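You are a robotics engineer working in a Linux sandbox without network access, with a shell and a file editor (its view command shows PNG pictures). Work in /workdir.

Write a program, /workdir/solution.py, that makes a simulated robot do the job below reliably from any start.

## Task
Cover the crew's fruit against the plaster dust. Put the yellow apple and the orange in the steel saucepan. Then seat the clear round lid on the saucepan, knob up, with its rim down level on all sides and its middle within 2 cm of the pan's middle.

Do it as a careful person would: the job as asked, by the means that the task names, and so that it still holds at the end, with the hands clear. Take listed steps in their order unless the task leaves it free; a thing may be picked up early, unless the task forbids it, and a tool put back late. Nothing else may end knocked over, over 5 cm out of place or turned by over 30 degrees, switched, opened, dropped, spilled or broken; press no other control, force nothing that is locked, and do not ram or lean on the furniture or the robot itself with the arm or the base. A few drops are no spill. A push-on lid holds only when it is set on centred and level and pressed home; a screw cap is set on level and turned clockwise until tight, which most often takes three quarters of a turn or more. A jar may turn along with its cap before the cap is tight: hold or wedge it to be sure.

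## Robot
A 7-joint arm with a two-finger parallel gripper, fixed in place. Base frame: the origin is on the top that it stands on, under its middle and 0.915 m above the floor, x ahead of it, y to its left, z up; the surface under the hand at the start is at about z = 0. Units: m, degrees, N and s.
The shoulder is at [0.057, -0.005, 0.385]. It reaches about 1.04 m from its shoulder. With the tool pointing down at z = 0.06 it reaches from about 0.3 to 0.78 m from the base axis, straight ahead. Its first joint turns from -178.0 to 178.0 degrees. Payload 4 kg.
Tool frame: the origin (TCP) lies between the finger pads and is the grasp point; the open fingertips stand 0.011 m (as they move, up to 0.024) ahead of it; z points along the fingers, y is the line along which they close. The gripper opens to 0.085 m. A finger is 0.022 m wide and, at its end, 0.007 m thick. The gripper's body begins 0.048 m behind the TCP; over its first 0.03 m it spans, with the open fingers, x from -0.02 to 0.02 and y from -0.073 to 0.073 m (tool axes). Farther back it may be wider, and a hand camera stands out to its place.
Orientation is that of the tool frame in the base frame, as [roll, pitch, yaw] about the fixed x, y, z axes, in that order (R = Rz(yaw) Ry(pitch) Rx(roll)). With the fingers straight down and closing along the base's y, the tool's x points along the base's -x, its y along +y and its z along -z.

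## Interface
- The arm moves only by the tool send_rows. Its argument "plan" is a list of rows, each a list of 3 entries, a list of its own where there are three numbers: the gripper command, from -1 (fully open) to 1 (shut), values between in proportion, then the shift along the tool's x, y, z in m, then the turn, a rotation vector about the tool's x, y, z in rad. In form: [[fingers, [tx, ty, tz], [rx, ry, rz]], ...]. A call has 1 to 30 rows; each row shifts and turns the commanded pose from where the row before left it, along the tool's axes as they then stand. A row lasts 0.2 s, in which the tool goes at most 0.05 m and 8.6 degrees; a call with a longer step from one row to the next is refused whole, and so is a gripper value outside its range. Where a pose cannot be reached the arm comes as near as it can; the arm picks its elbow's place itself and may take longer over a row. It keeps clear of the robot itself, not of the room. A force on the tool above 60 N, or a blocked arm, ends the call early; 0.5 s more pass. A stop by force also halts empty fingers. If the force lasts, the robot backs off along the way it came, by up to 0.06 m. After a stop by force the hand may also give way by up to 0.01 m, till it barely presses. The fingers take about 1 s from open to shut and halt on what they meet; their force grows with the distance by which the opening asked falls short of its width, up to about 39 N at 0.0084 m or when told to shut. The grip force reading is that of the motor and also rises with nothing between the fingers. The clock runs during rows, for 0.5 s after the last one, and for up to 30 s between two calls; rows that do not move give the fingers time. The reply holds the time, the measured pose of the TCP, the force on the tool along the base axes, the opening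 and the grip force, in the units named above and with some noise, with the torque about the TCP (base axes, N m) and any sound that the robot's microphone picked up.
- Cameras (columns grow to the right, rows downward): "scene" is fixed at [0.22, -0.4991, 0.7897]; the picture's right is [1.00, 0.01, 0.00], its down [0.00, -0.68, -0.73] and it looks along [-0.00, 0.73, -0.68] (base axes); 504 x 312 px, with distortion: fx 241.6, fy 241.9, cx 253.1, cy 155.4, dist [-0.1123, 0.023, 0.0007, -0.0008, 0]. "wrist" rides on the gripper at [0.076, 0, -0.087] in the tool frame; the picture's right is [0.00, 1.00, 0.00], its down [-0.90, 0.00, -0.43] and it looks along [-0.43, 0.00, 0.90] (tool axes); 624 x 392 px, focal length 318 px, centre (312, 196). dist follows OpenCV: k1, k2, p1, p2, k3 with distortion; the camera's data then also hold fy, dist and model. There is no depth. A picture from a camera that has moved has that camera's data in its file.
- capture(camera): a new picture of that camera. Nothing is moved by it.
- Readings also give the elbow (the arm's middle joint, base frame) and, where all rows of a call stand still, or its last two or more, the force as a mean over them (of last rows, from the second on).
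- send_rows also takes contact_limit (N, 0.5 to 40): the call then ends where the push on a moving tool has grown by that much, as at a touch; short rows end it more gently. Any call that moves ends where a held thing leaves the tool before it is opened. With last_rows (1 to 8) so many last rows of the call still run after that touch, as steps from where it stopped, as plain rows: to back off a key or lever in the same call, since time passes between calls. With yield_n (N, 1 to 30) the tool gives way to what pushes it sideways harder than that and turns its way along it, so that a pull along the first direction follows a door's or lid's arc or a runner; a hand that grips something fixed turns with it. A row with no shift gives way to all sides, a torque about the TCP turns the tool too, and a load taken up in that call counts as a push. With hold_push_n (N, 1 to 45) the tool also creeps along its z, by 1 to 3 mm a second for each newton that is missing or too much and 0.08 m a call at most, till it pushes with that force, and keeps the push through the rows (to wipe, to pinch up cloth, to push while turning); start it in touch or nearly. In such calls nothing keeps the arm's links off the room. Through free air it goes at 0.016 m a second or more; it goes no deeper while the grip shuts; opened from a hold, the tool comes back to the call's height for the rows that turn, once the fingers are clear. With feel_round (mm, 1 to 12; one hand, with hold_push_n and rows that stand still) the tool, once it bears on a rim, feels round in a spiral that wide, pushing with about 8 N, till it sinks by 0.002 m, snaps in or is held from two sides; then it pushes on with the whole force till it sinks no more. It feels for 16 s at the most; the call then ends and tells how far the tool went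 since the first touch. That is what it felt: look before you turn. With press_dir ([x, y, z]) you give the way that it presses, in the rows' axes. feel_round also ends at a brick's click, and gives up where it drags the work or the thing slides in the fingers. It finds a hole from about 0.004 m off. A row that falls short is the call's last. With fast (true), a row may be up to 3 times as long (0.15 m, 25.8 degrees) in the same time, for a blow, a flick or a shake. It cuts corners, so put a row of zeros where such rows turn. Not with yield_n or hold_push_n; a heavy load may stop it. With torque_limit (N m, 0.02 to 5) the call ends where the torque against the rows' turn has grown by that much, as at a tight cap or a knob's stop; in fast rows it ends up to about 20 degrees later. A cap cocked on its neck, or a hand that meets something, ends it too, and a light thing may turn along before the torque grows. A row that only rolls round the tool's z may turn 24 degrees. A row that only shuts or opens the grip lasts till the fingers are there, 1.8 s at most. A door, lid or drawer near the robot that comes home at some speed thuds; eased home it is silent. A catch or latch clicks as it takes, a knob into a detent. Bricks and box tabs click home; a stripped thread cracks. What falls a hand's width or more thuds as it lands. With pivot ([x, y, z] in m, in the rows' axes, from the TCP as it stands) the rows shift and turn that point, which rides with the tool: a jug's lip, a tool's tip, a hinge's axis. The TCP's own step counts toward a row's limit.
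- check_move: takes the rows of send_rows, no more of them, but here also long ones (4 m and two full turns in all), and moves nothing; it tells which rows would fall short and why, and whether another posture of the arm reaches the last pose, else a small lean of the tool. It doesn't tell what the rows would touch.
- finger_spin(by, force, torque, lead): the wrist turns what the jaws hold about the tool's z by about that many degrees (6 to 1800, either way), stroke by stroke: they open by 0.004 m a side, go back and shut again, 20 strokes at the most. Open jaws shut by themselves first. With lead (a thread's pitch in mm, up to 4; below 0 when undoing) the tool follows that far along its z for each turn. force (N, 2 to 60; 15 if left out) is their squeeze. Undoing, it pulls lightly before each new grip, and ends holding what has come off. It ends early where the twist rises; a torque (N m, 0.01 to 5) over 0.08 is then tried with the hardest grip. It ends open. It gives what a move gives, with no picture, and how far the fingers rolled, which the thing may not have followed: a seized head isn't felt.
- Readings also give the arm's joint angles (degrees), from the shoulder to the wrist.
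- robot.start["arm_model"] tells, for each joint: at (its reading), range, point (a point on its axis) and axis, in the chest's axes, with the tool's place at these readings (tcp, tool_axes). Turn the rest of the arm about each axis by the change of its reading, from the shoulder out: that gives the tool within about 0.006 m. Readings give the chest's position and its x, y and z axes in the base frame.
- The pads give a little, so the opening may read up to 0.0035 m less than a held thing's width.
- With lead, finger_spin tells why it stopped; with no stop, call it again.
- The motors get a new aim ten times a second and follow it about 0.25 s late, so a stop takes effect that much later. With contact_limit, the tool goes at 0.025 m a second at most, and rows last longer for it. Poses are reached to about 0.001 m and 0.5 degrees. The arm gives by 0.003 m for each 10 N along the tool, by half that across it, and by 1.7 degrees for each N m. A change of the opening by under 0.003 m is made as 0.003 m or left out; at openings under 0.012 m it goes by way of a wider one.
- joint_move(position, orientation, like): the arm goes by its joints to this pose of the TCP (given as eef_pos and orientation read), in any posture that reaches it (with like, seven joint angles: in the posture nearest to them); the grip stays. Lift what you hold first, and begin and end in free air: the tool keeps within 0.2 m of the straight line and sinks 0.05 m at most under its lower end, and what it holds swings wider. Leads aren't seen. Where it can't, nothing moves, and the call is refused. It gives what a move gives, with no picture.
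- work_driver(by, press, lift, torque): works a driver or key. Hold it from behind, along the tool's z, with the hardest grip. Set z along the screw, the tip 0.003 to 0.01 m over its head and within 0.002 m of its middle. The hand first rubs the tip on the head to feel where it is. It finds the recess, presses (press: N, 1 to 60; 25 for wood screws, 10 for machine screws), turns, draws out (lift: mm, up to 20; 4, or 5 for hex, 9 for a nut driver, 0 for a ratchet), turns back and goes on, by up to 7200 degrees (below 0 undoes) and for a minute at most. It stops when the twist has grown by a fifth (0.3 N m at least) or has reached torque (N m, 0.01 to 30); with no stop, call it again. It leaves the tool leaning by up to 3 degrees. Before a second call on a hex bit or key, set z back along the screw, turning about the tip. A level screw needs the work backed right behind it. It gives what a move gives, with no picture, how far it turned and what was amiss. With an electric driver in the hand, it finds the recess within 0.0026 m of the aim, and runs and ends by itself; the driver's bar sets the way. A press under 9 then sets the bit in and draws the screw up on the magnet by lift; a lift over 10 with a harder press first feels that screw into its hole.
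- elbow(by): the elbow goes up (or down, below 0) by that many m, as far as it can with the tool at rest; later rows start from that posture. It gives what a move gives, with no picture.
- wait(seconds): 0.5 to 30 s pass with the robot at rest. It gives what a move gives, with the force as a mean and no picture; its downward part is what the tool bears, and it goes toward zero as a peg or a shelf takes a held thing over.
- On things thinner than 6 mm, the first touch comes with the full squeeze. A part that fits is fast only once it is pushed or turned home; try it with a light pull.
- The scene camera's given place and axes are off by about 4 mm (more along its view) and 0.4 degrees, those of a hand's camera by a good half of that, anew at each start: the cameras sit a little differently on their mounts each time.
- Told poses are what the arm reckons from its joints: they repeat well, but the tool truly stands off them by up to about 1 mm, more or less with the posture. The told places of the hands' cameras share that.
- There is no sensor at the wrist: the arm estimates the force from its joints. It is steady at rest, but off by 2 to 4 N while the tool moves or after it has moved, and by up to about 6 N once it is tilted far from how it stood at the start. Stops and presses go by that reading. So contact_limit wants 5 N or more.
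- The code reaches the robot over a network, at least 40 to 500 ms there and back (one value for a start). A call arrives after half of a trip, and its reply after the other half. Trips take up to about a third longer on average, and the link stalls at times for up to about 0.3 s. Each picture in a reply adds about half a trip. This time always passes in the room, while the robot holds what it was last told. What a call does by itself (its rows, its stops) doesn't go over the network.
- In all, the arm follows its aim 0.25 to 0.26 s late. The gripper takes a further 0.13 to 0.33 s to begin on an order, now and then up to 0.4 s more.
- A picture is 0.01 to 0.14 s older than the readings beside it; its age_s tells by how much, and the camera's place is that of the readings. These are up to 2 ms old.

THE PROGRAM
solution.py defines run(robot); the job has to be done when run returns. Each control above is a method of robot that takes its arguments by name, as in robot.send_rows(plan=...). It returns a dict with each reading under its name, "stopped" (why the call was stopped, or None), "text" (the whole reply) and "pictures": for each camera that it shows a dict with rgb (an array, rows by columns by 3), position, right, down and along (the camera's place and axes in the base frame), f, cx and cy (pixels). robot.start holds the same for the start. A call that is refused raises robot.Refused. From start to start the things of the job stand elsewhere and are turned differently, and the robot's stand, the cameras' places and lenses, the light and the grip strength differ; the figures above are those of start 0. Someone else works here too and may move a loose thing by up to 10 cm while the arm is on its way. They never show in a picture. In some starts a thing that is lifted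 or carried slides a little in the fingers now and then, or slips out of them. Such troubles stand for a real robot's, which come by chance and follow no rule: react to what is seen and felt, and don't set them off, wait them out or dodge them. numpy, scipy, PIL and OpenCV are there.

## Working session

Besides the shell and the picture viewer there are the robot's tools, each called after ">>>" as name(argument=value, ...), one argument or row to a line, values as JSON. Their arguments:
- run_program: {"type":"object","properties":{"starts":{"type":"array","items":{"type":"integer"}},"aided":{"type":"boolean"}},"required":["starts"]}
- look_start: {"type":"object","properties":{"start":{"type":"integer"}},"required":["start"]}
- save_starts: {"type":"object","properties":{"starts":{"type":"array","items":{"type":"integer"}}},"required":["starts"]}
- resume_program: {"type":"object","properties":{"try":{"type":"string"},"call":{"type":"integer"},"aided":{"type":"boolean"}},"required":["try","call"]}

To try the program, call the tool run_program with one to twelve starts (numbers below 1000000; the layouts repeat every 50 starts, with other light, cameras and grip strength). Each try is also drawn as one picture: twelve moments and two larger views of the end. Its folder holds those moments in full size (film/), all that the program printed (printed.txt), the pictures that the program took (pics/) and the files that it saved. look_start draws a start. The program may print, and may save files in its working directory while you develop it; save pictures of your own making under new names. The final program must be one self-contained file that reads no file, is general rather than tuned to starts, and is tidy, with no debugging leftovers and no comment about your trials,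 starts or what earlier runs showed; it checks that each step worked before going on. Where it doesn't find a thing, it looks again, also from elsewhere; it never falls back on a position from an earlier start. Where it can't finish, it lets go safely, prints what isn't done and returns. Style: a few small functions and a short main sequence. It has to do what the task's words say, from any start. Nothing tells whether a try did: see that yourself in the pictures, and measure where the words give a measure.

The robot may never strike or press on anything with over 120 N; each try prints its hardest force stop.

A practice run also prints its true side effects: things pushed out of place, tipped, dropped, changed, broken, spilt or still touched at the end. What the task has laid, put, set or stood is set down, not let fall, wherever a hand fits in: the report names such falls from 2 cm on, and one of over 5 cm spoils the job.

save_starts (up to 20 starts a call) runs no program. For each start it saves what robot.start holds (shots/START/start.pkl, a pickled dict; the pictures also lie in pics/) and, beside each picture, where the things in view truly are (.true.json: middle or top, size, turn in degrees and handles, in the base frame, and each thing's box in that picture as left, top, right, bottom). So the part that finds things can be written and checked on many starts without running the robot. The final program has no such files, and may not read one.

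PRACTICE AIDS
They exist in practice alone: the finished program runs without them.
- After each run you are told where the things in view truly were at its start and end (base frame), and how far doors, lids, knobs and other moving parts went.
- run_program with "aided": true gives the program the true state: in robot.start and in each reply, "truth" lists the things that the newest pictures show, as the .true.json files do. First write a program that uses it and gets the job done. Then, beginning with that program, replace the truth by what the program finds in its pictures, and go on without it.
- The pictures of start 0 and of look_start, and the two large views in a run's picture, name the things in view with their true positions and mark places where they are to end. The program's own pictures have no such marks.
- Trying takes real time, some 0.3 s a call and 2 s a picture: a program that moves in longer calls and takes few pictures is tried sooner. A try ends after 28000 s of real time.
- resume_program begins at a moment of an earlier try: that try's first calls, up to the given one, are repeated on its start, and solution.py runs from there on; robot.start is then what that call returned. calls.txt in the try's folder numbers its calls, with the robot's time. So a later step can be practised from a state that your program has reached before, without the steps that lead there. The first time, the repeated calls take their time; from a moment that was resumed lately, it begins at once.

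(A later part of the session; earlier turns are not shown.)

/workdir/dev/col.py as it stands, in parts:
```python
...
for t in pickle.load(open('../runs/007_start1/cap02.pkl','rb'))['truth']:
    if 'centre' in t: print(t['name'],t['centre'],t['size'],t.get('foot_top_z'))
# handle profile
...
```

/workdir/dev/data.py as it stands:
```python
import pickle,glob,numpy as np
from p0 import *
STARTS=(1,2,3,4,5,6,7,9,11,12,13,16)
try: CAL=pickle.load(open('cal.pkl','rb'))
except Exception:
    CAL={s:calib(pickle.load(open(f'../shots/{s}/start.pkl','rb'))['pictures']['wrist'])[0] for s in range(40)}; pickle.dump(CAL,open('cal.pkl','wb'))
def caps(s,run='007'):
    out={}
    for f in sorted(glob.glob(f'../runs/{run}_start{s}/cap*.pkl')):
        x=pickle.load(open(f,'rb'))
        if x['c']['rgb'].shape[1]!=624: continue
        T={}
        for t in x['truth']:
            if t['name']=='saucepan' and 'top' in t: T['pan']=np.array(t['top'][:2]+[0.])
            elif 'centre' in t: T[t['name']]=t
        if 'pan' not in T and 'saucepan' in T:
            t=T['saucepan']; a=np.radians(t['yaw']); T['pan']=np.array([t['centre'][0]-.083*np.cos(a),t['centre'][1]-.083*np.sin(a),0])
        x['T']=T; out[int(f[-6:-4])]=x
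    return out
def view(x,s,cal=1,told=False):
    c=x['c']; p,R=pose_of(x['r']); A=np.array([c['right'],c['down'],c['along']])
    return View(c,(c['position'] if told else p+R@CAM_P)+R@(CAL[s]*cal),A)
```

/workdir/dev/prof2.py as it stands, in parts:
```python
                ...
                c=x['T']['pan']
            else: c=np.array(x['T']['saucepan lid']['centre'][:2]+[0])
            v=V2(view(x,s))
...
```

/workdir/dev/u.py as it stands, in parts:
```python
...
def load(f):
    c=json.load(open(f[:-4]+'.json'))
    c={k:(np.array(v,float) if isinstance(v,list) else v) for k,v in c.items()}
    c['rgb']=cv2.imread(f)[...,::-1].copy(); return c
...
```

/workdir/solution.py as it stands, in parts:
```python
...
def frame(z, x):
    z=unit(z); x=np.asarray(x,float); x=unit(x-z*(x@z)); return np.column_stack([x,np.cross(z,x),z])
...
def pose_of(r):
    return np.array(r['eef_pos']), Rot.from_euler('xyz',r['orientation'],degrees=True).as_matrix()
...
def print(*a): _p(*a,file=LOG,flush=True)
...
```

```bash
cd /workdir/dev && sed -i "s/print(t\['name'\],t\['centre'\],t\['size'\],t.get('foot_top_z'))/print(t['name'],t['centre'],t.get('size'))/" col.py && python3 col.py | tail -n +16
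```

```text
cordless driver direction switch [0.388, -0.23, 0.222] None
cordless driver chuck [0.496, -0.23, 0.19] None
saucepan [0.483, 0.0, 0.049] [0.344, 0.178, 0.097]
cordless driver [0.409, -0.23, 0.131] [0.058, 0.138, 0.172]
cordless driver trigger [0.43, -0.23, 0.142] None
nine-volt battery [0.515, -0.15, 0.023] [0.026, 0.017, 0.046]
battery tester button [0.6, -0.16, 0.027] None
0.10 [0.009 0.081] 0.14673688
0.12 [0.0055 0.087 ] 0.1324697
0.14 [0.0055 0.085 ] 0.14351538
0.16 [0.0055 0.085 ] 0.15160383
0.18 [0.0065 0.089 ] 0.145647
0.20 [0.0075 0.09  ] 0.13477036
0.22 [0.008 0.096] 0.12556966
0.24 [0.004 0.091] 0.12299227
```

```bash
cd /workdir && cp solution.py dev/probe_old.py && cat > dev/vision.py <<'E'
"""Put the apple and the orange in the saucepan, then seat the glass lid on it.

Everything is found with the wrist camera, by fitting the known outlines of the things to its
pictures. Lengths are in metres, angles in degrees, positions in the base frame.
"""
from collections import namedtuple

import cv2
import numpy as np
from scipy.spatial.transform import Rotation

UP = np.array([0.0, 0.0, 1.0])

# The robot.
SHOULDER = np.array([0.06, 0.0, 0.385])
WRIST_BACK, WRIST_REACH = 0.31, 0.712
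FULL_OPENING = 0.0851
CAMERA_PLACE = np.array([0.0753, 0.0, -0.086])
CAMERA_ALONG = np.array([-0.4305, 0.0, 0.9026])

# The things; a ring is a circular edge, given as (radius, height above the thing's foot).
FRUIT_RADIUS, FRUIT_HEIGHT = 0.0365, 0.035
PAN_RINGS = [(0.0875, 0.094), (0.0833, 0.087), (0.0815, 0.0065)]
PAN_FLOOR, PAN_RIM = 0.005, 0.094
HANDLE_LENGTH, HANDLE_HALF_WIDTH, HANDLE_HEIGHT = 0.255, 0.011, 0.088
LID_RINGS = [(0.078, 0.0115), (0.081, 0.0145), (0.089, 0.0105), (0.0203, 0.0545)]
LID_RADIUS, KNOB_RADIUS, KNOB_HEIGHT = 0.09, 0.0205, 0.053
SEAT_HEIGHT = 0.086

Pan = namedtuple("Pan", "centre handle")
Lid = namedtuple("Lid", "knob normal")


# ---------------------------------------------------------------- geometry

def unit(v):
    return v / np.linalg.norm(v, axis=-1, keepdims=True)


def heading(yaw):
    yaw = np.radians(yaw)
    return np.stack([np.cos(yaw), np.sin(yaw), 0 * yaw], -1)


def bearing(v):
    return np.degrees(np.arctan2(v[1], v[0]))


def flat(v):
    return v * [1, 1, 0]


def circles(rings, count):
    around = heading(np.arange(count) * 360 / count)
    return np.array([radius * around + height * UP for radius, height in rings])


def scatter(middle, spans, count):
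    """The middle and random points in a box round it; spans are half widths or half edges."""
    spans = np.diag(spans) if np.ndim(spans) == 1 else np.array(spans)
    steps = np.random.default_rng(0).uniform(-1, 1, (count, len(spans)))
    return np.vstack([middle, middle + steps @ spans])


def best_fit(score, guesses, rounds=10):
    """Differential evolution from the guesses; gives the best parameters and their score."""
    rng = np.random.default_rng(0)
    values = np.concatenate([score(guesses[i:i + 500]) for i in range(0, len(guesses), 500)])
    for _ in range(rounds):
        order = np.argsort(-values)[:20]
        guesses, values = guesses[order], values[order]
        a, b = rng.integers(0, 20, (2, 100))
        bred = guesses[rng.integers(0, 4, 100)] + 0.7 * (guesses[a] - guesses[b])
        guesses, values = np.vstack([guesses, bred]), np.r_[values, score(bred)]
    return guesses[values.argmax()], values.max()


def peaks(points, values, count, apart):
    """The best few of the points that lie well apart."""
    found = []
    while len(found) < count and len(points):
        found.append(points[values.argmax()])
        far = np.linalg.norm(points - found[-1], axis=1) > apart
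        points, values = points[far], values[far]
    return found


# ---------------------------------------------------------------- seeing

class View:
    """A picture with the camera's pose; it scores how well outlines in space match it."""

    def __init__(self, picture, position, axes):
        self.position, self.axes = position, axes
        self.focal = picture["f"]
        self.middle = np.array([picture["cx"], picture["cy"]]) - 0.5
        rgb = picture["rgb"].astype(np.float32) / 255
        grey = cv2.GaussianBlur(np.sqrt(rgb.mean(2)), (0, 0), 0.7)
        gy, gx = np.gradient(grey)
        self.slope = np.dstack([gx, gy])
        grain = np.dstack([gy * gy - gx * gx, -2 * gx * gy]) / (gx * gx + gy * gy + 4e-4)[..., None]
        self.grain = cv2.GaussianBlur(grain, (0, 0), 2.0)
        hue, saturation, value = cv2.split(cv2.cvtColor(cv2.GaussianBlur(rgb, (0, 0), 0.8), cv2.COLOR_RGB2HSV))
        self.fruity = np.clip((saturation - 0.25) / 0.4, 0, 1) * (hue > 18) * (hue < 70) * (value > 0.1)
        self.dark = np.clip((0.9 - grey / np.percentile(grey, 75)) / 0.25, 0, 1).astype(np.float32)

    def project(self, points):
        local = (points - self.position).astype(np.float32) @ self.axes.T.astype(np.float32)
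        return np.float32(self.middle) + np.float32(self.focal) * local[..., :2] / np.maximum(local[..., 2:], 1e-3)

    def ground(self, height, step):
        """Where the rays of every step-th pixel meet the level plane at this height."""
        rows, columns = np.mgrid[:self.dark.shape[0]:step, :self.dark.shape[1]:step].reshape(2, -1)
        rays = np.c_[(np.c_[columns, rows] - self.middle) / self.focal, np.ones(len(rows))] @ self.axes
        rays = rays[unit(rays)[:, 2] < -0.35]
        return self.position + rays * (height - self.position[2]) / rays[:, 2:]

    @staticmethod
    def sample(image, pixels):
        values = cv2.remap(image, pixels.reshape(len(pixels), -1, 2), None, cv2.INTER_LINEAR)
        return values.reshape(pixels.shape[:-1] + image.shape[2:])

    def trace(self, image, curves):
        """The image's two channels along the curves, and the curves' direction in the picture."""
        pixels = self.project(curves)
        values, way = self.sample(image, pixels), np.gradient(pixels, axis=-2)
        length = np.hypot(way[..., 0], way[..., 1]) + 1e-6
        return values[..., 0], values[..., 1], way[..., 0] / length, way[..., 1] / length

    def edge(self, curves, piece=8):
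        """For each piece of the curves, from -1 to 1: how cleanly the brightness steps across it."""
        gx, gy, u, v = self.trace(self.slope, curves)
        shape = (len(curves), -1, piece)
        return (gx * v - gy * u).reshape(shape).mean(-1) / (np.hypot(gx, gy).reshape(shape).mean(-1) + 0.025)

    def sharp_match(self, curves):
        return (self.edge(curves) ** 2).mean(1)

    def rough_match(self, curves):
        a, b, u, v = self.trace(self.grain, curves)
        return (a * (u * u - v * v) + b * 2 * u * v).reshape(len(curves), -1).mean(1)

    def ball_contrast(self, image, centres, radius, bands=(0.2,), count=16):
        """For each direction round each ball: the image just inside its outline less just outside."""
        sight = centres - self.position
        across = unit(np.cross(sight, self.axes[1]))
        cos, sin, _ = heading(np.arange(count) * 360 / count).T[..., None]
        spokes = radius * (cos * across[:, None] + sin * np.cross(unit(sight), across)[:, None])
        spokes /= np.sqrt(np.maximum(1 - radius ** 2 / (sight ** 2).sum(1), 0.1))[:, None, None]

        def ring(scale):
            return self.sample(image, self.project(centres[:, None] + scale * spokes))
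        return sum(band * (ring(1 - band) - ring(1 + band)) for band in bands) / sum(bands)


def camera_shift(picture):
    """How far the camera sits off its told place on the hand, from the open fingers' edges."""
    ends = [((0.0088, 0.0485, 0.011), (0.0088, 0.0435, 0.011)), ((0.007, 0.0425, 0.011), (-0.007, 0.0425, 0.011)),
            ((-0.011, 0.0425, 0.006), (-0.011, 0.0425, -0.008)), ((-0.011, 0.0425, -0.008), (-0.011, 0.0425, -0.022))]
    left = np.array([np.linspace(a, b, 14) for a, b in ends])
    edges = np.vstack([left[:, ::-1], left * [1, -1, 1]])
    right = np.array([0.0, 1.0, 0.0])
    view = View(picture, CAMERA_PLACE, np.array([right, np.cross(CAMERA_ALONG, right), CAMERA_ALONG]))
    shift, score = best_fit(lambda s: view.edge(edges - s[:, None, None], 14).mean(1),
                            scatter(np.zeros(3), [0.007, 0.007, 0.008], 12000))
    return shift, score


def see_fruit(view):
    """The middles of the round yellow or orange things of a fruit's size."""
    def roundness(centres):
        return np.clip(view.ball_contrast(view.fruity, centres, FRUIT_RADIUS, (0.15,)), -0.3, 0.3).mean(1) / 0.3

    def fit(centres):
        return view.ball_contrast(view.fruity, centres, FRUIT_RADIUS, (0.03, 0.08, 0.13, 0.18), 32).mean(1)

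    spots = view.ground(FRUIT_HEIGHT, 4)
    found = []
    for spot in peaks(spots, roundness(spots), 4, 0.05):
        centre, score = best_fit(fit, scatter(spot, [0.008, 0.008, 0], 100), 5)
        found.append((centre, score, roundness(centre[None])[0]))
    return found


def see_pan(view):
    rim, rings = circles([(0.0865, 0)], 48), circles(PAN_RINGS, 192)
    spots = view.ground(PAN_RIM - 0.002, 4)
    fits = [best_fit(lambda c: view.sharp_match(rings + c[:, None, None]), scatter(flat(spot), [0.012, 0.012, 0], 300))
            for spot in peaks(spots, view.rough_match(rim + spots[:, None, None]), 3, 0.02)]
    return fits


def see_handle(view, centre):
    yaws = np.arange(0, 360, 0.5)
    along = heading(yaws)[:, None, None]
    sides = np.array([-1, 1])[:, None, None] * HANDLE_HALF_WIDTH * np.cross(UP, along)
    edges = centre + HANDLE_HEIGHT * UP + np.linspace(0.11, 0.24, 96)[:, None] * along + sides
    match = (view.edge(edges, 16) ** 2).mean(1)
    return yaws[match.argmax()], match


def lid_outline(poses, count):
    """The lid's rings for poses given as (knob x, y, z, normal's slope along x, along y)."""
    normal = unit(np.c_[poses[:, 3:], np.ones(len(poses))])
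    first = unit(np.cross([0.0, 1.0, 0.0], normal))
    axes = np.stack([first, np.cross(normal, first), normal], 1)
    return poses[:, None, None, :3] + (circles(LID_RINGS, count) - KNOB_HEIGHT * UP) @ axes[:, None]


def fit_lid(view, guesses):
    rough, _ = best_fit(lambda p: view.rough_match(lid_outline(p, 48)), guesses)
    near = scatter(rough, [0.004, 0.004, 0.004, 0.04, 0.04], 500)
    pose, score = best_fit(lambda p: view.sharp_match(lid_outline(p, 160)), np.vstack([guesses[:1], near]), 20)
    return Lid(pose[:3], unit(np.r_[pose[3:], 1])), score


def follow_lid(view, lid):
    pose = np.r_[lid.knob, lid.normal[:2] / lid.normal[2]]
    return fit_lid(view, np.vstack([scatter(pose, [0.012, 0.012, 0.02, 0, 0], 1500),
                                    scatter(pose, [0.012, 0.012, 0.02, 0.15, 0.15], 2500)]))


def see_lid(view):
    spots = view.ground(0.08, 4)
    fits = []
    for spot in peaks(spots, view.ball_contrast(view.dark, spots, KNOB_RADIUS, (0.3,)).mean(1), 4, 0.03):
        climb = (spot - view.position) / (spot - view.position)[2]

        def at(height):
            return np.r_[spot + (height - spot[2]) * climb, 0, 0]
        level = np.diag([0.012, 0.012, 0, 0, 0])
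        tilted = np.vstack([np.diag([0.005, 0.005, 0, 0.5, 0.5]), np.r_[0.055 * climb, 0, 0]])
        fits.append(fit_lid(view, np.vstack([scatter(at(KNOB_HEIGHT), level, 300),
                                             scatter(at(KNOB_HEIGHT + SEAT_HEIGHT), level, 300),
                                             scatter(at(0.1), tilted, 5000)])))
    return fits
E
cat > dev/t1.py <<'E'
import sys,time
from data import caps,STARTS,CAL,pose_of
import pickle,numpy as np
from vision import *
np.set_printoptions(precision=2,suppress=True,linewidth=200)
def V(x,s):
    c=x['c']; p,R=pose_of(x['r']); return View(c,p+R@(CAMERA_PLACE+CAL[s]),np.array([c['right'],c['down'],c['along']]))
if __name__=='__main__':
  if 'cal' in sys.argv:
    D=[]
    for s in range(40):
        d,sc=camera_shift(pickle.load(open(f'../shots/{s}/start.pkl','rb'))['pictures']['wrist']); D.append(np.r_[(d-CAL[s])*1000,sc])
    D=np.array(D); print(D.mean(0),D.std(0),D.min(0),D.max(0))
  if 'fruit' in sys.argv:
    E={};F=[];t=time.time();k=0
    for s in STARTS:
        X=caps(s)
        for n in(2,3,4,5,11,12,13,14,15,21,22,23):
            x=X[n]; v=V(x,s); k+=1
            for c,sc,ro in see_fruit(v):
                d=[(np.linalg.norm(c-x['T'][m]['centre']),m) for m in('apple','orange') if m in x['T']]
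                if d and min(d)[0]<.015:
                    m=min(d)[1]; uv=v.project(c); r=v.focal*.04/np.linalg.norm(c-v.position)
                    if r<uv[0]<624-r and r<uv[1]<392-r*.7: E.setdefault((n),[]).append(np.r_[(c-x['T'][m]['centre'])[:2]*1000,sc,ro])
                else: F.append((round(float(ro),2),round(float(sc),2),s,n,c.round(2).tolist()))
    for n in sorted(E):
        e=np.array(E[n]); print(n,len(e),'mean',e.mean(0),'std',e.std(0)[:2],'max',np.abs(e).max(0)[:2],'min',e.min(0)[2:])
    print(*sorted(F)[::-1][:12],sep='\n'); print((time.time()-t)/k)
  if 'pan' in sys.argv:
    E={};F=[];t=time.time();k=0;H={}
    for s in STARTS:
        X=caps(s)
        for n in(2,3,8,9,11,12,18,21,22,23,24,29,30,35):
            x=X[n]; v=V(x,s); k+=1; fits=see_pan(v); hit=None
            for c,sc in fits:
                if 'pan' in x['T'] and np.linalg.norm(c-x['T']['pan'])<.005:
                    if hit is None or sc>hit[1]: hit=(c,sc)
                else: F.append((round(float(sc),2),s,n,c.round(3).tolist()))
            if hit:
                E.setdefault(n,[]).append(np.r_[(hit[0]-x['T']['pan'])[:2]*1000,hit[1]])
                y,m=see_handle(v,hit[0]); far=np.abs((np.arange(0,360,.5)-y+180)%360-180)>15
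                H.setdefault(n,[]).append([(y-x['T']['saucepan']['yaw']+180)%360-180,m.max(),m[far].max()])
    for n in sorted(E):
        e=np.array(E[n]); h=np.array(H[n]); print(n,len(e),'mean',e.mean(0),'std',e.std(0)[:2],'max',np.abs(e).max(0)[:2],'min',e.min(0)[2:],'handle',h[:,0],h[:,1].min().round(2),h[:,2].max().round(2))
    print(*sorted(F)[::-1][:10],sep='\n'); print((time.time()-t)/k)
E
cd dev && (python3 t1.py cal fruit > o1.txt & python3 t1.py pan > o2.txt; wait; cat o1.txt o2.txt)
```

```text
[-0.02  0.01  0.02  0.78] [0.13 0.08 0.11 0.03] [-0.86 -0.04 -0.1   0.7 ] [0.02 0.47 0.67 0.83]
2 1 mean [-7.28  1.42  0.77  0.96] std [0. 0.] max [7.28 1.42] min [0.77 0.96]
3 22 mean [-0.1  -0.14  0.9   1.  ] std [1.29 1.16] max [2.88 2.28] min [0.72 0.94]
4 16 mean [-0.22 -0.49  0.9   0.96] std [0.91 3.28] max [2.14 8.06] min [0.67 0.81]
5 12 mean [ 1.4  -0.57  0.86  0.96] std [1.07 1.07] max [3.27 2.84] min [0.82 0.93]
11 12 mean [ 0.35 -1.27  0.9   1.  ] std [0.99 1.09] max [1.56 2.77] min [0.79 1.  ]
12 12 mean [-2.59 -0.96  0.81  0.98] std [0.75 1.23] max [3.65 2.78] min [0.73 0.89]
13 12 mean [ 0.67 -0.4   0.92  1.  ] std [0.99 1.01] max [3.12 2.1 ] min [0.81 1.  ]
14 12 mean [ 0.71 -0.56  0.92  1.  ] std [1.23 0.88] max [3.28 1.79] min [0.81 0.98]
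15 12 mean [ 1.76 -0.69  0.85  0.95] std [1.02 1.21] max [3.45 2.87] min [0.77 0.92]
21 24 mean [0.59 0.75 0.66 0.82] std [0.84 1.7 ] max [2.49 4.39] min [0.45 0.63]
22 24 mean [-2.86 -1.12  0.69  0.88] std [1.01 1.45] max [6.18 3.85] min [0.52 0.75]
23 20 mean [-6.91 -4.55  0.5   0.68] std [2.13 2.37] max [10.53  9.57] min [0.36 0.5 ]
(0.88, 0.72, 13, 23, [0.39, -0.04, 0.03])
(0.88, 0.65, 16, 23, [0.39, -0.05, 0.03])
(0.84, 0.56, 11, 23, [0.4, -0.05, 0.04])
(0.68, 0.34, 9, 2, [0.3, -0.42, 0.04])
(0.61, 0.27, 5, 22, [0.39, 0.07, 0.04])
(0.59, 0.25, 7, 21, [0.37, 0.07, 0.04])
(0.58, 0.32, 6, 2, [0.32, -0.43, 0.04])
(0.58, 0.29, 13, 21, [0.43, 0.07, 0.04])
(0.57, 0.23, 2, 2, [0.3, -0.43, 0.04])
(0.56, 0.28, 5, 12, [0.39, 0.07, 0.04])
(0.55, 0.32, 9, 23, [0.54, -0.26, 0.04])
(0.55, 0.3, 16, 23, [0.54, -0.27, 0.03])
0.07373747891849941
2 12 mean [ 0.24 -0.39  0.32] std [1.22 1.04] max [1.96 2.6 ] min [0.25] handle [ 6.   6.   5.   5.5  6.  -1.5  5.5 -2.5  5.5  5.   0.5  5.5] 0.22 0.15
8 12 mean [-0.62 -0.41  0.22] std [0.67 0.57] max [1.54 1.41] min [0.17] handle [-5.5 -2.  -7.5 -7.  -5.5 -1.5 -7.   2.5 -7.  -2.  -1.5 -2. ] 0.11 0.12
11 12 mean [-0.55 -0.24  0.34] std [0.66 0.73] max [1.66 1.24] min [0.29] handle [ -14.   -32.   -22.    -6.5  -14.   -29.5  -22.5 -154.5  -14.     0.5   -7.   -22.5] 0.1 0.1
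12 12 mean [-0.05 -0.29  0.35] std [0.73 0.56] max [1.74 1.33] min [0.31] handle [ 131.5   90.5  129.5  131.   131.5 -119.   132.    91.   126.5   90.5  131.   130. ] 0.14 0.15
18 12 mean [-0.25 -0.1   0.24] std [0.69 0.68] max [2.06 0.98] min [0.21] handle [ 1.5  1.5  1.   1.5 23.5  1.5 23.5  1.5  1.5  1.5  2.  22.5] 0.12 0.13
21 12 mean [-0.31 -0.25  0.34] std [0.72 0.45] max [2.4  0.92] min [0.26] handle [23.5  1.5 25.5  1.5 27.   2.   1.5  1.5  2.   1.5  2.  34.5] 0.1 0.11
22 12 mean [ 0.12 -0.35  0.34] std [0.73 0.6 ] max [1.26 1.67] min [0.29] handle [130.5  91.5 129.5 131.  131.   91.  132.   90.5 126.5  90.5 130.5 130. ] 0.14 0.16
23 12 mean [ 0.54 -0.36  0.21] std [0.95 1.47] max [2.31 2.6 ] min [0.18] handle [-5.5  0.5  0.5  0.5 -5.5  0.   0.5  1.   1.   1.   0.   1. ] 0.18 0.16
30 6 mean [ 0.04 -1.25  0.26] std [0.86 0.9 ] max [1.53 2.53] min [0.21] handle [ -82.5  -74.  -105.5  -96.5  -73.   -82.5] 0.28 0.35
35 12 mean [-0.99  0.99  0.26] std [1.03 1.43] max [2.63 4.03] min [0.19] handle [  0.    0.5  -0.5  -0.5   0.5   1.  -26.5   0.5   0.    0.5   0.5   0. ] 0.17 0.2
(0.21, 12, 2, [0.466, -0.44, 0.0])
(0.2, 2, 2, [0.641, 0.015, 0.0])
(0.19, 11, 35, [0.403, -0.004, 0.0])
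(0.19, 4, 35, [0.404, -0.002, 0.0])
(0.17, 6, 2, [0.641, 0.025, 0.0])
(0.16, 13, 2, [0.496, -0.203, 0.0])
(0.16, 9, 2, [0.632, 0.028, 0.0])
(0.16, 6, 12, [0.4, -0.006, 0.0])
(0.16, 5, 29, [0.554, -0.067, 0.0])
(0.15, 13, 29, [0.548, -0.064, 0.0])
0.18691572688874744
```

```bash
cd /workdir/dev && cat > t2.py <<'E'
from t1 import *
def handle(view,centre,mode):
    yaws=np.arange(0,360,.5); along=heading(yaws)[:,None,None]
    sides=np.linspace(-1,1,7)[:,None,None]*0.010*np.cross(UP,along)
    E=centre+HANDLE_HEIGHT*UP+np.linspace(.11,.24,48)[:,None]*along+sides
    if mode==0: m=view.rough_match(E)
    elif mode==1: m=view.sharp_match(E)
    elif mode==2: m=np.abs(view.edge(E,16)).mean(1)
    return yaws[m.argmax()],m
H={};S={}
rings=circles(PAN_RINGS,192)
for s in STARTS:
    X=caps(s)
    for n in(2,8,11,12,18,21,23,35,30):
        x=X[n]; v=V(x,s); c=x['T']['pan']
        for mode in range(3):
            y,m=handle(v,c,mode); far=np.abs((np.arange(0,360,.5)-y+180)%360-180)>15
            H.setdefault((mode,n),[]).append([(y-x['T']['saucepan']['yaw']+180)%360-180,m.max(),m[far].max()])
        b,sc=best_fit(lambda c: v.sharp_match(rings + c[:, None, None]), scatter(c, [0.012, 0.012, 0], 300))
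        S.setdefault(n,[]).append(np.r_[(b-c)[:2]*1000,v.sharp_match((rings+b)[:,None])])
        if n==2:
            c=flat(np.array(x['T']['saucepan lid']['centre']))
            b,sc=best_fit(lambda c: v.sharp_match(rings + c[:, None, None]), scatter(c, [0.012, 0.012, 0], 300))
            S.setdefault('lid',[]).append(np.r_[(b-c)[:2]*1000,v.sharp_match((rings+b)[:,None])])
for k in sorted(H):
    if k[1] in(2,8,18,23,35): h=np.array(H[k]); print(k,h[:,0],h[:,1].min().round(2),h[:,2].max().round(2))
for k in S: e=np.array(S[k]); print(k,e.min(0),e.max(0))
E
python3 t2.py
```

```text
(0, 2) [ 0.  -1.   0.  -0.5  0.5  0.5  0.  -0.5  0.  -0.5  0.5 -0.5] 0.28 0.14
(0, 8) [0.5 0.5 0.5 0.5 0.5 1.  0.5 1.  0.5 0.  0.5 0.5] 0.2 0.12
(0, 18) [-0.5 -1.  -1.  -1.   0.  -1.  -1.   0.  -0.5 -1.   0.  -1. ] 0.17 0.13
(0, 23) [1.  1.  2.  1.  0.5 1.5 2.  2.  0.5 1.  1.  0.5] 0.29 0.13
(0, 35) [ 0.5  0.   0.5  0.5  0.   1.   0.   0.5  0.  -0.5  0.5  0. ] 0.29 0.12
(1, 2) [ 0.  -1.5  0.  -0.5  0.5  0.5  0.5 -0.5  0.  -0.5  1.5  0. ] 0.17 0.11
(1, 8) [ 1.   0.5  1.   1.   0.5  1.5  1.   1.   0.5  1.  -0.5  1. ] 0.1 0.08
(1, 18) [ 0.  -0.5  0.  -0.5  0.   0.  -2.5  0.   0.   0.   0.   0. ] 0.08 0.08
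(1, 23) [1.  1.  1.5 1.  0.5 2.  2.  2.  0.5 1.  1.5 1. ] 0.15 0.11
(1, 35) [-0.5  0.   0.5  0.5  0.5  1.   0.   1.   0.5  0.   1.   0.5] 0.16 0.13
(2, 2) [ 0.  -1.   0.  -0.5  0.   0.5  0.5 -0.5  0.  -0.5  1.   0. ] 0.32 0.25
(2, 8) [ 1.   0.5  1.   0.5  0.5  1.5  1.   1.   0.5  0.5 -0.5  1. ] 0.22 0.21
(2, 18) [ -2.    1.    0.   -0.5 169.5  -2.5  -2.5   0.    0.   -1.   -0.5   0. ] 0.2 0.21
(2, 23) [1.  1.5 0.5 1.5 0.5 2.  1.  2.  0.5 1.5 1.5 1. ] 0.27 0.23
(2, 35) [ 0.5 -0.5  0.5  0.5  0.5  1.   0.   1.   0.5 -0.5  1.   0.5] 0.29 0.24
2 [-1.6  -2.55  0.31  0.19  0.23] [1.91 0.97 0.51 0.31 0.36]
lid [-0.86 -5.03  0.05  0.04  0.34] [4.36 0.53 0.08 0.13 0.48]
8 [-1.55 -1.39  0.24  0.11  0.17] [0.51 0.37 0.38 0.24 0.26]
11 [-1.67 -1.24  0.22  0.25  0.36] [0.58 0.93 0.34 0.33 0.51]
12 [-1.74 -1.34  0.34  0.3   0.26] [1.15 0.52 0.39 0.41 0.37]
18 [-2.06 -0.99  0.22  0.18  0.18] [0.72 0.81 0.34 0.3  0.28]
21 [-2.4  -0.94  0.22  0.23  0.33] [0.57 0.52 0.34 0.43 0.46]
23 [-1.08 -2.6   0.21  0.27  0.05] [2.31 2.21 0.28 0.36 0.09]
35 [-2.9  -1.13  0.15  0.14  0.25] [0.85 4.03 0.3  0.32 0.51]
30 [-0.96 -2.53  0.15  0.22  0.17] [1.51 1.29 0.36 0.34 0.28]
```

```bash
cd /workdir/dev && cat > t3.py <<'E'
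from t1 import *
def truth(x):
    t=x['T']['saucepan lid']; return np.array(t['centre']),t['tilt']
def err(l,x):
    c,t=truth(x); return np.r_[(l.knob-0.024*l.normal-c)*1000,np.degrees(np.arccos(l.normal[2]))-t]
E={};F=[];t=time.time();k=0
if sys.argv[1]=='see':
  for s in STARTS:
    X=caps(s)
    for n in(2,3,22,23,24,34,35):
        x=X[n]; v=V(x,s); k+=1; hit=None
        for l,sc in see_lid(v):
            if 'saucepan lid' in x['T'] and np.linalg.norm(err(l,x)[:3])<6:
                if hit is None or sc>hit[-1]: hit=np.r_[err(l,x),sc]
            else: F.append((round(float(sc),2),s,n,l.knob.round(3).tolist(),l.normal.round(2).tolist()))
        if hit is not None: E.setdefault(n,[]).append(hit)
else:
  for s in STARTS:
    X=caps(s)
    for n in(23,24,25,26,28,29,30,31,33,34,35):
        x=X[n]; v=V(x,s); k+=1
        if 'saucepan lid' not in x['T']: continue
        c,_=truth(x); l,sc=follow_lid(v,Lid(c+0.024*UP+np.random.uniform(-1,1,3)*[.008,.008,.012],UP)); e=np.r_[err(l,x),sc]
        if np.linalg.norm(e[:3])<4: E.setdefault(n,[]).append(e)
        else: F.append((round(float(sc),2),s,n,e.round(1).tolist()))
for n in sorted(E):
    e=np.array(E[n]); print(n,len(e),'mean',e.mean(0),'std',e.std(0)[:4],'max',np.abs(e).max(0)[:4],'min',e.min(0)[4:])
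print(*sorted(F)[::-1][:14],sep='\n'); print((time.time()-t)/k)
E
(python3 t3.py see > o1.txt & python3 t3.py follow > o2.txt; wait; cat o1.txt o2.txt)
```

```text
3 7 mean [ 2.1  -0.27 -0.22  1.67  0.31] std [1.04 0.95 1.95 1.25] max [3.32 1.45 4.59 4.08] min [0.25]
23 11 mean [ 0.15  0.06 -0.55  1.87  0.37] std [0.75 1.17 2.82 2.18] max [1.32 2.04 5.82 8.13] min [0.3]
24 6 mean [0.84 0.18 1.46 0.38 0.35] std [0.43 0.56 0.65 0.18] max [1.47 1.08 2.58 0.6 ] min [0.33]
34 2 mean [-1.74 -0.5  -1.11  1.25  0.28] std [0.21 1.2  2.24 0.9 ] max [1.95 1.7  3.36 2.15] min [0.21]
35 10 mean [-0.16  0.22  0.46  0.26  0.36] std [0.78 0.77 1.45 0.78] max [1.66 1.72 2.73 2.18] min [0.27]
(0.38, 4, 2, [0.643, 0.019, 0.047], [0.07, 0.0, 1.0])
(0.36, 5, 2, [0.64, 0.019, 0.041], [0.07, 0.04, 1.0])
(0.34, 11, 2, [0.641, 0.019, 0.041], [0.01, -0.07, 1.0])
(0.33, 6, 2, [0.641, 0.022, 0.047], [0.04, 0.04, 1.0])
(0.33, 1, 2, [0.641, 0.019, 0.043], [0.07, -0.0, 1.0])
(0.32, 7, 2, [0.645, 0.02, 0.033], [0.04, -0.03, 1.0])
(0.32, 4, 34, [0.454, -0.3, -0.023], [0.11, -0.54, 0.84])
(0.31, 7, 23, [0.641, 0.017, 0.045], [0.02, -0.14, 0.99])
(0.31, 4, 34, [-0.005, -0.233, 0.017], [-0.57, -0.05, 0.82])
(0.31, 3, 2, [0.64, 0.019, 0.043], [0.03, -0.06, 1.0])
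(0.3, 3, 34, [0.559, -0.257, 0.086], [0.07, -0.5, 0.86])
(0.3, 3, 34, [0.443, -0.337, -0.058], [0.13, -0.58, 0.8])
(0.29, 11, 34, [0.456, -0.292, -0.017], [0.17, -0.57, 0.8])
(0.29, 9, 34, [0.651, -0.376, -0.168], [0.64, -0.35, 0.68])
0.7196969560214451
23 10 mean [0.11 0.52 1.54 0.57 0.38] std [0.83 0.98 0.61 0.25] max [1.32 2.02 2.44 1.06] min [0.32]
24 12 mean [0.48 0.15 1.3  0.29 0.35] std [0.7  0.66 0.65 0.21] max [1.6  1.54 2.59 0.69] min [0.32]
25 12 mean [ 0.17 -0.26  0.16  0.43  0.23] std [0.42 0.53 0.54 0.42] max [0.8  1.75 1.08 1.74] min [0.19]
26 12 mean [-0.58 -0.46  0.59  1.15  0.19] std [1.03 0.98 0.67 0.78] max [2.8  2.09 2.1  2.03] min [0.16]
28 11 mean [-0.34 -0.22  0.39  1.55  0.17] std [1.16 1.34 1.05 0.79] max [2.19 2.69 1.9  3.12] min [0.15]
29 9 mean [-0.67 -0.86  0.62  0.99  0.19] std [1.48 1.04 0.76 0.55] max [2.92 2.55 1.69 1.8 ] min [0.16]
30 9 mean [ 0.14  0.37 -0.05  0.35  0.21] std [0.54 0.64 0.38 0.35] max [0.84 1.53 0.56 0.79] min [0.18]
31 7 mean [ 0.07  0.45  0.27 -0.21  0.22] std [0.44 0.59 0.4  0.69] max [0.9  1.33 0.82 1.15] min [0.18]
33 9 mean [-0.02  0.19  0.    0.46  0.24] std [0.51 0.49 0.37 0.31] max [0.91 1.42 0.64 0.93] min [0.22]
34 10 mean [-0.38  0.42  0.61  0.55  0.33] std [0.79 0.75 1.2  0.57] max [1.96 1.94 2.49 2.11] min [0.2]
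35 10 mean [-0.26  0.26  1.12  0.18  0.37] std [0.82 0.82 0.6  0.24] max [1.95 1.79 1.97 0.59] min [0.32]
(0.36, 12, 23, [-0.8, -1.3, -4.6, 7.5, 0.4])
(0.31, 7, 23, [0.2, 0.3, -8.1, 8.5, 0.3])
(0.22, 2, 29, [0.8, -4.5, -3.5, 5.3, 0.2])
(0.21, 7, 29, [-0.5, -4.2, -5.9, 5.9, 0.2])
(0.19, 12, 28, [5.2, 0.5, 2.6, 0.7, 0.2])
(0.18, 11, 31, [-0.4, -0.4, -4.3, -0.2, 0.2])
(0.17, 7, 35, [-19.3, -4.6, -6.9, 14.3, 0.2])
(0.16, 2, 35, [-6.4, -7.1, -23.3, 15.6, 0.2])
(0.15, 3, 31, [1.6, -3.8, -11.7, 1.5, 0.1])
(0.15, 3, 29, [-0.1, -9.8, -3.5, 1.0, 0.1])
(0.11, 12, 33, [-87.4, -57.6, 32.1, 35.0, 0.1])
(0.08, 12, 30, [4.2, -23.3, -25.1, 4.8, 0.1])
(0.04, 12, 31, [-48.0, 16.0, 49.1, 23.0, 0.0])
(0.01, 7, 34, [-17.8, -1.5, -30.1, 13.6, 0.0])
0.16075440247853598
```

```bash
cd /workdir/dev && cat > t4.py <<'E'
from t1 import *
import cv2
ims=[]
for s,n in((12,28),(2,29),(3,29),(11,31),(4,28),(5,26)):
    x=caps(s)[n] if (s,n)!=(2,29) else caps(2,'008')[29]; v=V(x,s); t=x['T']['saucepan lid']; c=np.array(t['centre'])
    l,sc=follow_lid(v,Lid(c+0.024*UP,UP)); im=cv2.resize(np.ascontiguousarray(x['c']['rgb'][:300,60:564,::-1]),None,fx=1.9,fy=1.9,interpolation=cv2.INTER_CUBIC)
    for pose,col in((np.r_[l.knob,l.normal[:2]/l.normal[2]],(0,255,0)),(np.r_[c+.024*UP,0,0],(0,0,255))):
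        P=lid_outline(pose[None],80)
        for u,w in v.project(P).reshape(-1,2): cv2.circle(im,(int(round((u+.5-60)*1.9)),int(round((w+.5)*1.9))),1,col,-1)
        print(s,n,pose*1000,v.sharp_match(lid_outline(pose[None],160)[0][:,None]),t['tilt'],t['yaw'])
    ims.append(im)
cv2.imwrite('v.png',np.vstack([np.hstack(ims[i:i+2]) for i in(0,2,4)]))
E
python3 t4.py
```

```text
12 28 [ 440.12 -377.62   55.66   -4.08  -14.38] [0.17 0.19 0.14 0.24] 0 136.0
12 28 [ 435. -378.   53.    0.    0.] [0.13 0.11 0.14 0.08] 0 136.0
2 29 [ 719.95   57.9   161.32   48.48 -191.36] [0.13 0.09 0.1  0.26] 0 177.0
2 29 [719.  74. 163.   0.   0.] [0.11 0.06 0.06 0.12] 0 177.0
3 29 [715.69  78.48 178.62 -23.56 -17.17] [0.15 0.15 0.11 0.23] 0 -180.0
3 29 [719.  80. 179.   0.   0.] [0.1  0.1  0.09 0.18] 0 -180.0
11 31 [399.82  -2.8  144.29 -57.58  14.33] [0.33 0.25 0.18 0.18] 3 177.0
11 31 [401.  -3. 144.   0.   0.] [0.08 0.09 0.04 0.09] 3 177.0
4 28 [719.56  79.95  66.6   -8.79  -7.45] [0.28 0.2  0.12 0.17] 0 180.0
4 28 [720.  79.  67.   0.   0.] [0.09 0.06 0.17 0.22] 0 180.0
5 26 [640.03  20.33  53.38   2.1    2.74] [0.44 0.26 0.13 0.17] 0 -180.0
5 26 [640.  20.  53.   0.   0.] [0.41 0.22 0.14 0.15] 0 -180.0
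```

View /workdir/dev/v.png

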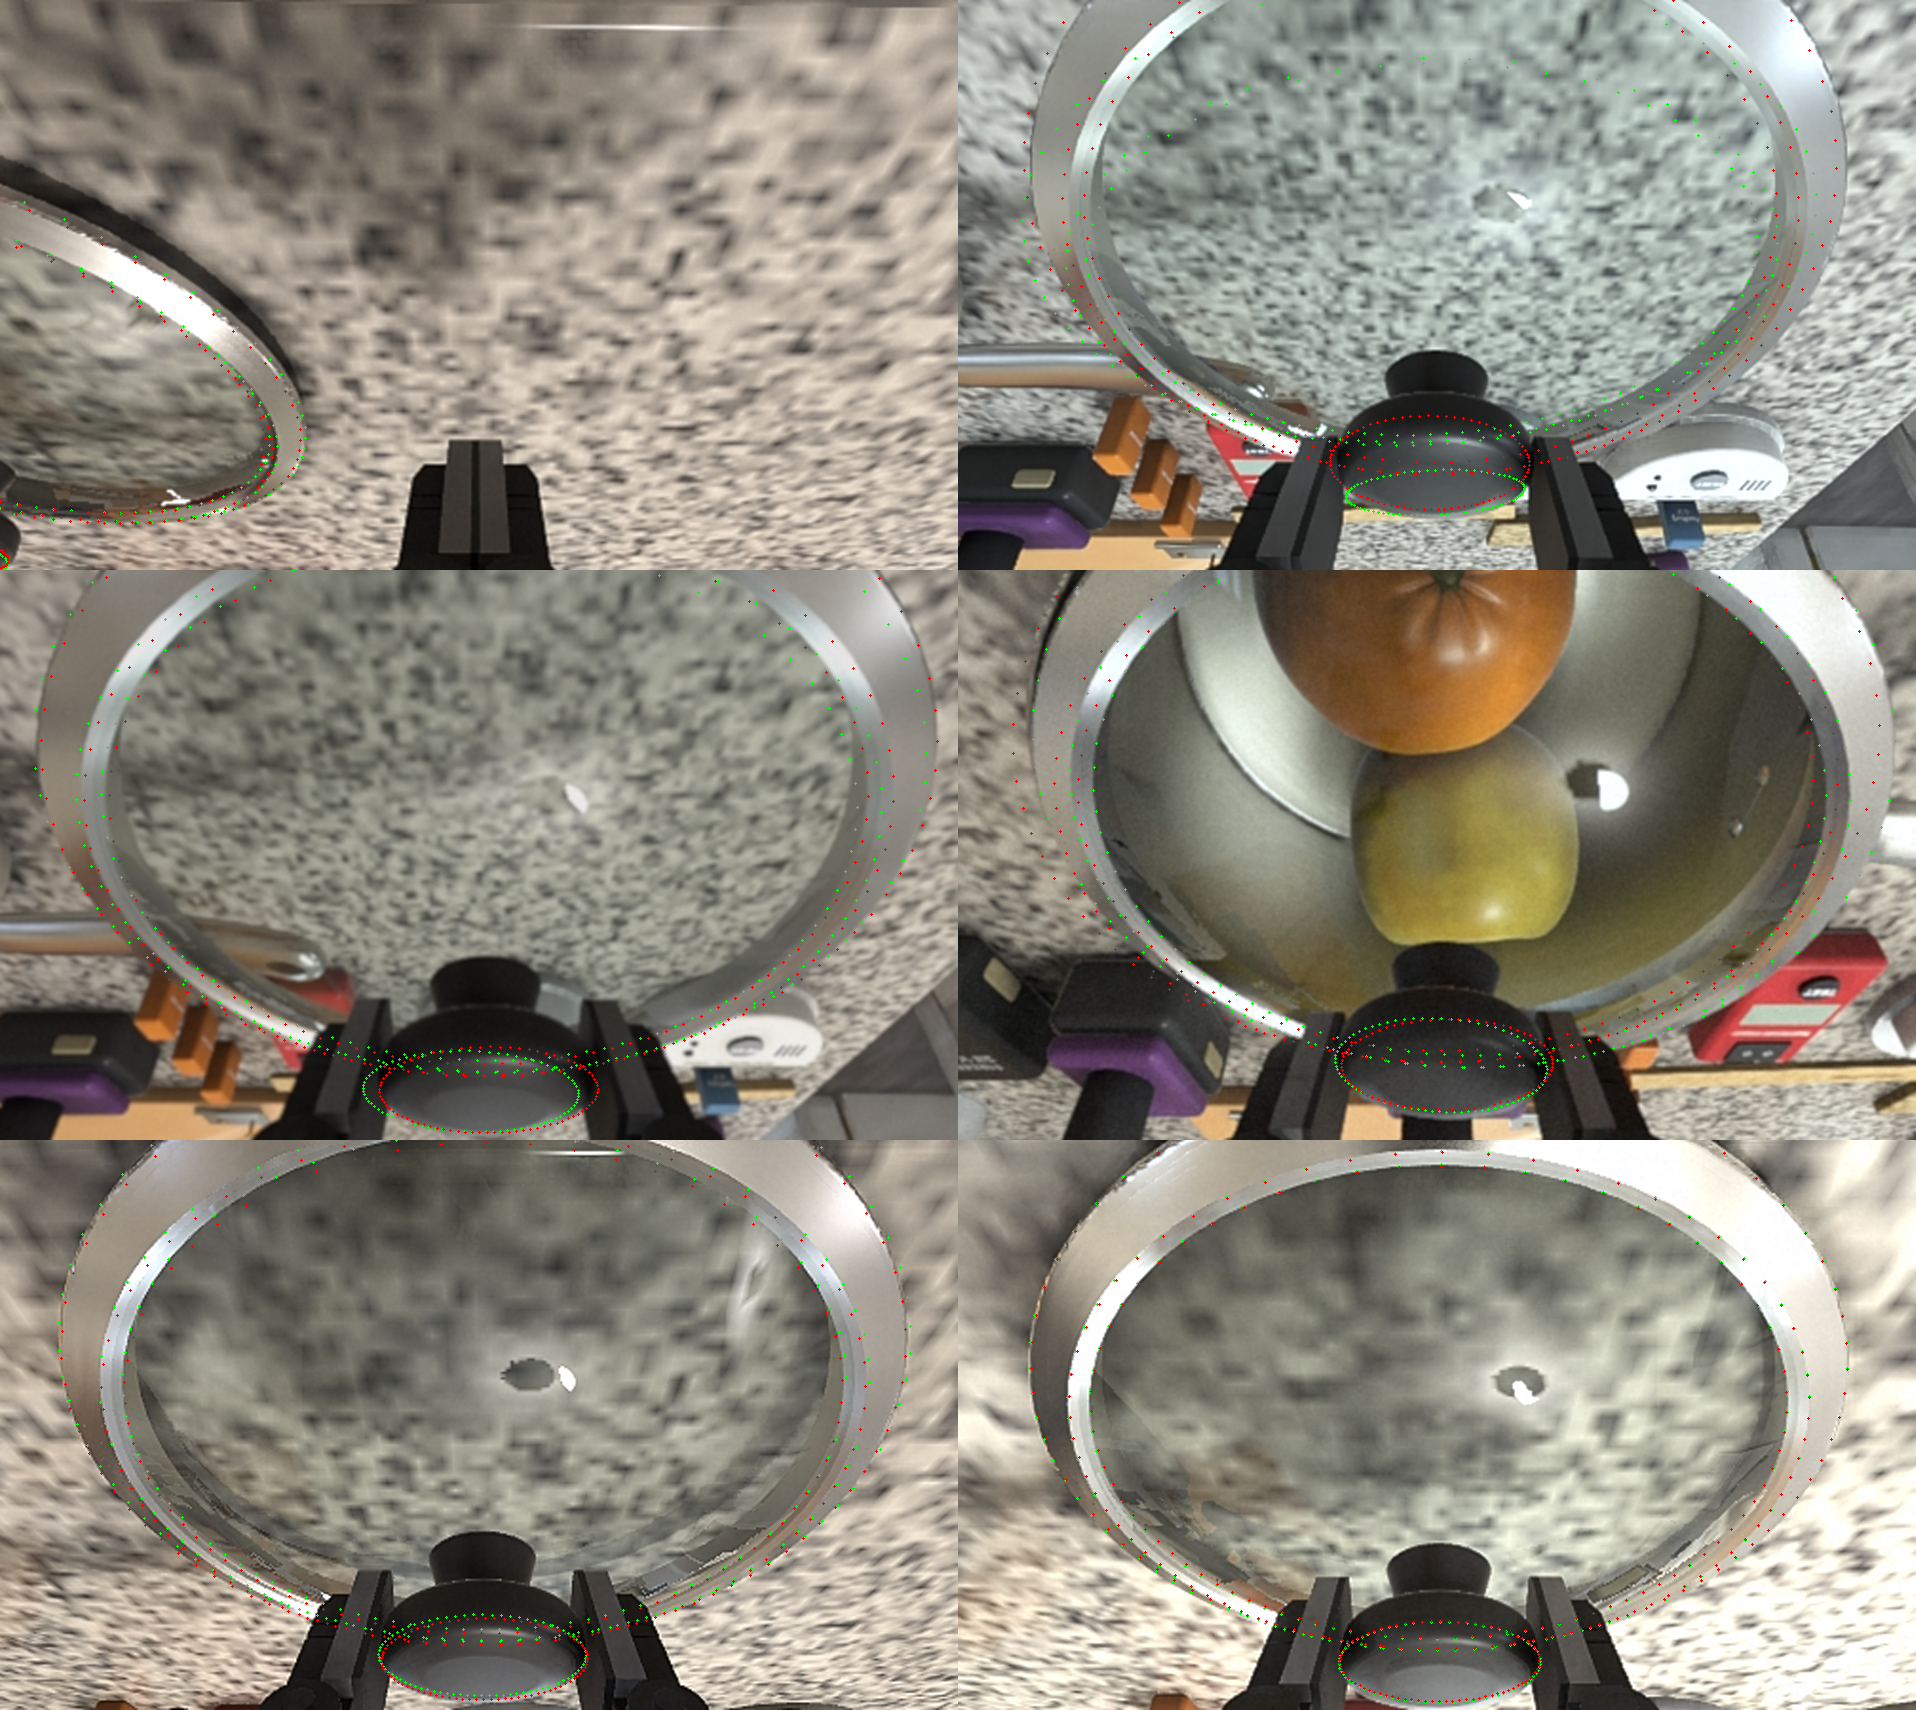

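```bash
cd /workdir/dev && cat > t5.py <<'E'
from t1 import *
import cv2, vision
class W(View):
    def __init__(s,x,st):
        c=x['c']; p,R=pose_of(x['r']); View.__init__(s,c,p+R@(CAMERA_PLACE+CAL[st]),np.array([c['right'],c['down'],c['along']]))
        s.soft={k:cv2.GaussianBlur(s.slope,(0,0),k)*(k/.7)**.7 for k in(1.5,2.5)}; s.soft[0]=s.slope
    def e2(s,curves,k):
        gx, gy, u, v = s.trace(s.soft[k], curves); shape=(len(curves),-1,8)
        return (((gx * v - gy * u).reshape(shape).mean(-1) / (np.hypot(gx, gy).reshape(shape).mean(-1) + 0.025))**2).mean(1)
R3=[(0.078, 0.0115), (0.081, 0.0145), (0.089, 0.0105)]
def outline(poses,rings,count):
    normal = unit(np.c_[poses[:, 3:], np.ones(len(poses))]); first = unit(np.cross([0.0, 1.0, 0.0], normal))
    axes = np.stack([first, np.cross(normal, first), normal], 1)
    return poses[:, None, None, :3] + (circles(rings, count) - .012 * UP) @ axes[:, None]
def de(score,G,rounds,n=40):
    rng=np.random.default_rng(0); S=np.concatenate([score(G[i:i+500]) for i in range(0,len(G),500)]); k=np.argsort(-S)[:n]; G,S=G[k],S[k]
    for _ in range(rounds):
        a,b=rng.integers(0,n,(2,n)); top=np.argsort(-S)[rng.integers(0,n//5,n)]; F=rng.uniform(.4,.9,(n,1))
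        B=G+F*(G[top]-G+G[a]-G[b]); T=score(B); w=T>S; G[w],S[w]=B[w],T[w]
    return G[S.argmax()],S.max()
def fit(v,g,mode):
    G=np.vstack([scatter(g,[.01,.01,.016,0,0],1500),scatter(g,[.01,.01,.016,.1,.1],1500)])
    k,opt=mode
    o=(lambda f,G,r:de(f,G,r*3)) if opt=='de' else best_fit
    if k=='t': r,_=o(lambda p:v.rough_match(outline(p,R3,96)),G,12)
    else: r,_=o(lambda p:v.e2(outline(p,R3,128),k),G,12)
    return o(lambda p:v.e2(outline(p,R3,192),0),scatter(r,[.003,.003,.003,.03,.03],800),15)
if __name__=='__main__':
  modes=[('t','de'),(1.5,'de'),(2.5,'de'),(0,'de'),(1.5,'bf')]
  E={};rng=np.random.default_rng(1);TT={}
  for s in STARTS[int(sys.argv[1])::2]:
    X=caps(s)
    for n in(23,24,25,26,28,29,30,31,33,34,35):
        x=X[n]
        if 'saucepan lid' not in x['T'] or (s in(2,7) and n>28) or (s==12 and n>24): continue
        v=W(x,s); t=x['T']['saucepan lid']; c=np.array(t['centre'])-.017*UP
        g=np.r_[c+rng.uniform(-1,1,3)*[.007,.007,.012],0,0]; R=[]
        for m in modes:
            t0=time.time(); R.append(fit(v,g,m)); TT[m]=time.time()-t0
        b,bs=max(R,key=lambda r:r[1])
        E.setdefault(n,[]).append(np.r_[(b[:3]+.017*unit(np.r_[b[3:],1])-t['centre'])*1000,np.degrees(np.hypot(*b[3:]))-t['tilt'],bs,[np.linalg.norm((r[0]-b)*[1,1,1,.06,.06])>.0012 for r in R]])
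  pickle.dump(E,open('E%s.pkl'%sys.argv[1],'wb')); print(TT)
E
cat > t5s.py <<'E'
import pickle,numpy as np
np.set_printoptions(precision=2,suppress=True,linewidth=200)
A,B=[pickle.load(open('E%d.pkl'%i,'rb')) for i in(0,1)]
for n in A:
    e=np.array(A[n]+B.get(n,[])); print(n,len(e),'mean',e.mean(0)[:5],'std',e.std(0)[:4],'max',np.abs(e).max(0)[:4],'min %.2f'%e[:,4].min(),'miss',e[:,5:].sum(0))
E
(python3 t5.py 0 & python3 t5.py 1; wait; python3 t5s.py)
```

```text
{('t', 'de'): 0.15855908393859863, (1.5, 'de'): 0.18671154975891113, (2.5, 'de'): 0.21665167808532715, (0, 'de'): 0.18817806243896484, (1.5, 'bf'): 0.16463446617126465}
{('t', 'de'): 0.2577216625213623, (1.5, 'de'): 0.3040640354156494, (2.5, 'de'): 0.19434690475463867, (0, 'de'): 0.19065141677856445, (1.5, 'bf'): 0.1891307830810547}
23 12 mean [0.2  0.43 1.43 1.02 0.3 ] std [0.81 1.23 1.19 1.99] max [1.52 2.04 2.69 7.62] min 0.26 miss [ 3.  9. 12.  1.  7.]
24 12 mean [0.56 0.14 1.01 0.38 0.35] std [0.65 0.69 0.6  0.15] max [1.56 1.46 2.49 0.75] min 0.31 miss [0. 0. 0. 0. 0.]
25 11 mean [ 0.08 -0.1  -0.27  0.26  0.24] std [0.4  0.31 0.42 0.13] max [0.71 0.51 1.32 0.54] min 0.20 miss [1. 1. 7. 0. 0.]
26 11 mean [ 0.1   0.19 -0.19  0.3   0.24] std [0.55 0.54 0.3  0.13] max [1.11 0.88 0.69 0.49] min 0.20 miss [1. 2. 8. 0. 4.]
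28 11 mean [-0.35  0.1  -1.2   0.65  0.2 ] std [0.68 0.6  0.92 0.47] max [1.84 1.21 2.65 1.66] min 0.17 miss [2. 0. 3. 1. 3.]
29 9 mean [-0.01  0.48  0.09  0.33  0.2 ] std [0.58 0.45 0.59 0.19] max [1.09 1.04 1.28 0.6 ] min 0.18 miss [1. 2. 2. 0. 0.]
30 9 mean [ 0.08  0.45 -0.25  0.25  0.22] std [0.5  0.62 0.42 0.32] max [0.74 1.57 0.86 0.68] min 0.20 miss [1. 1. 4. 1. 1.]
31 9 mean [-0.02  0.53 -0.06  0.5   0.24] std [0.46 0.5  0.28 0.6 ] max [0.86 1.27 0.59 1.15] min 0.20 miss [0. 0. 0. 0. 0.]
33 9 mean [-0.08  0.23 -0.06  0.43  0.24] std [0.52 0.44 0.33 0.26] max [1.01 1.34 0.5  0.97] min 0.21 miss [3. 0. 0. 0. 1.]
34 9 mean [-0.23  0.57  0.94  0.54  0.38] std [0.71 0.63 0.59 0.35] max [1.82 1.94 2.12 1.45] min 0.31 miss [0. 0. 0. 0. 0.]
35 9 mean [1.19 0.72 0.93 1.69 0.29] std [0.84 1.28 0.78 1.01] max [2.54 2.6  2.37 3.38] min 0.25 miss [3. 1. 3. 1. 1.]
```

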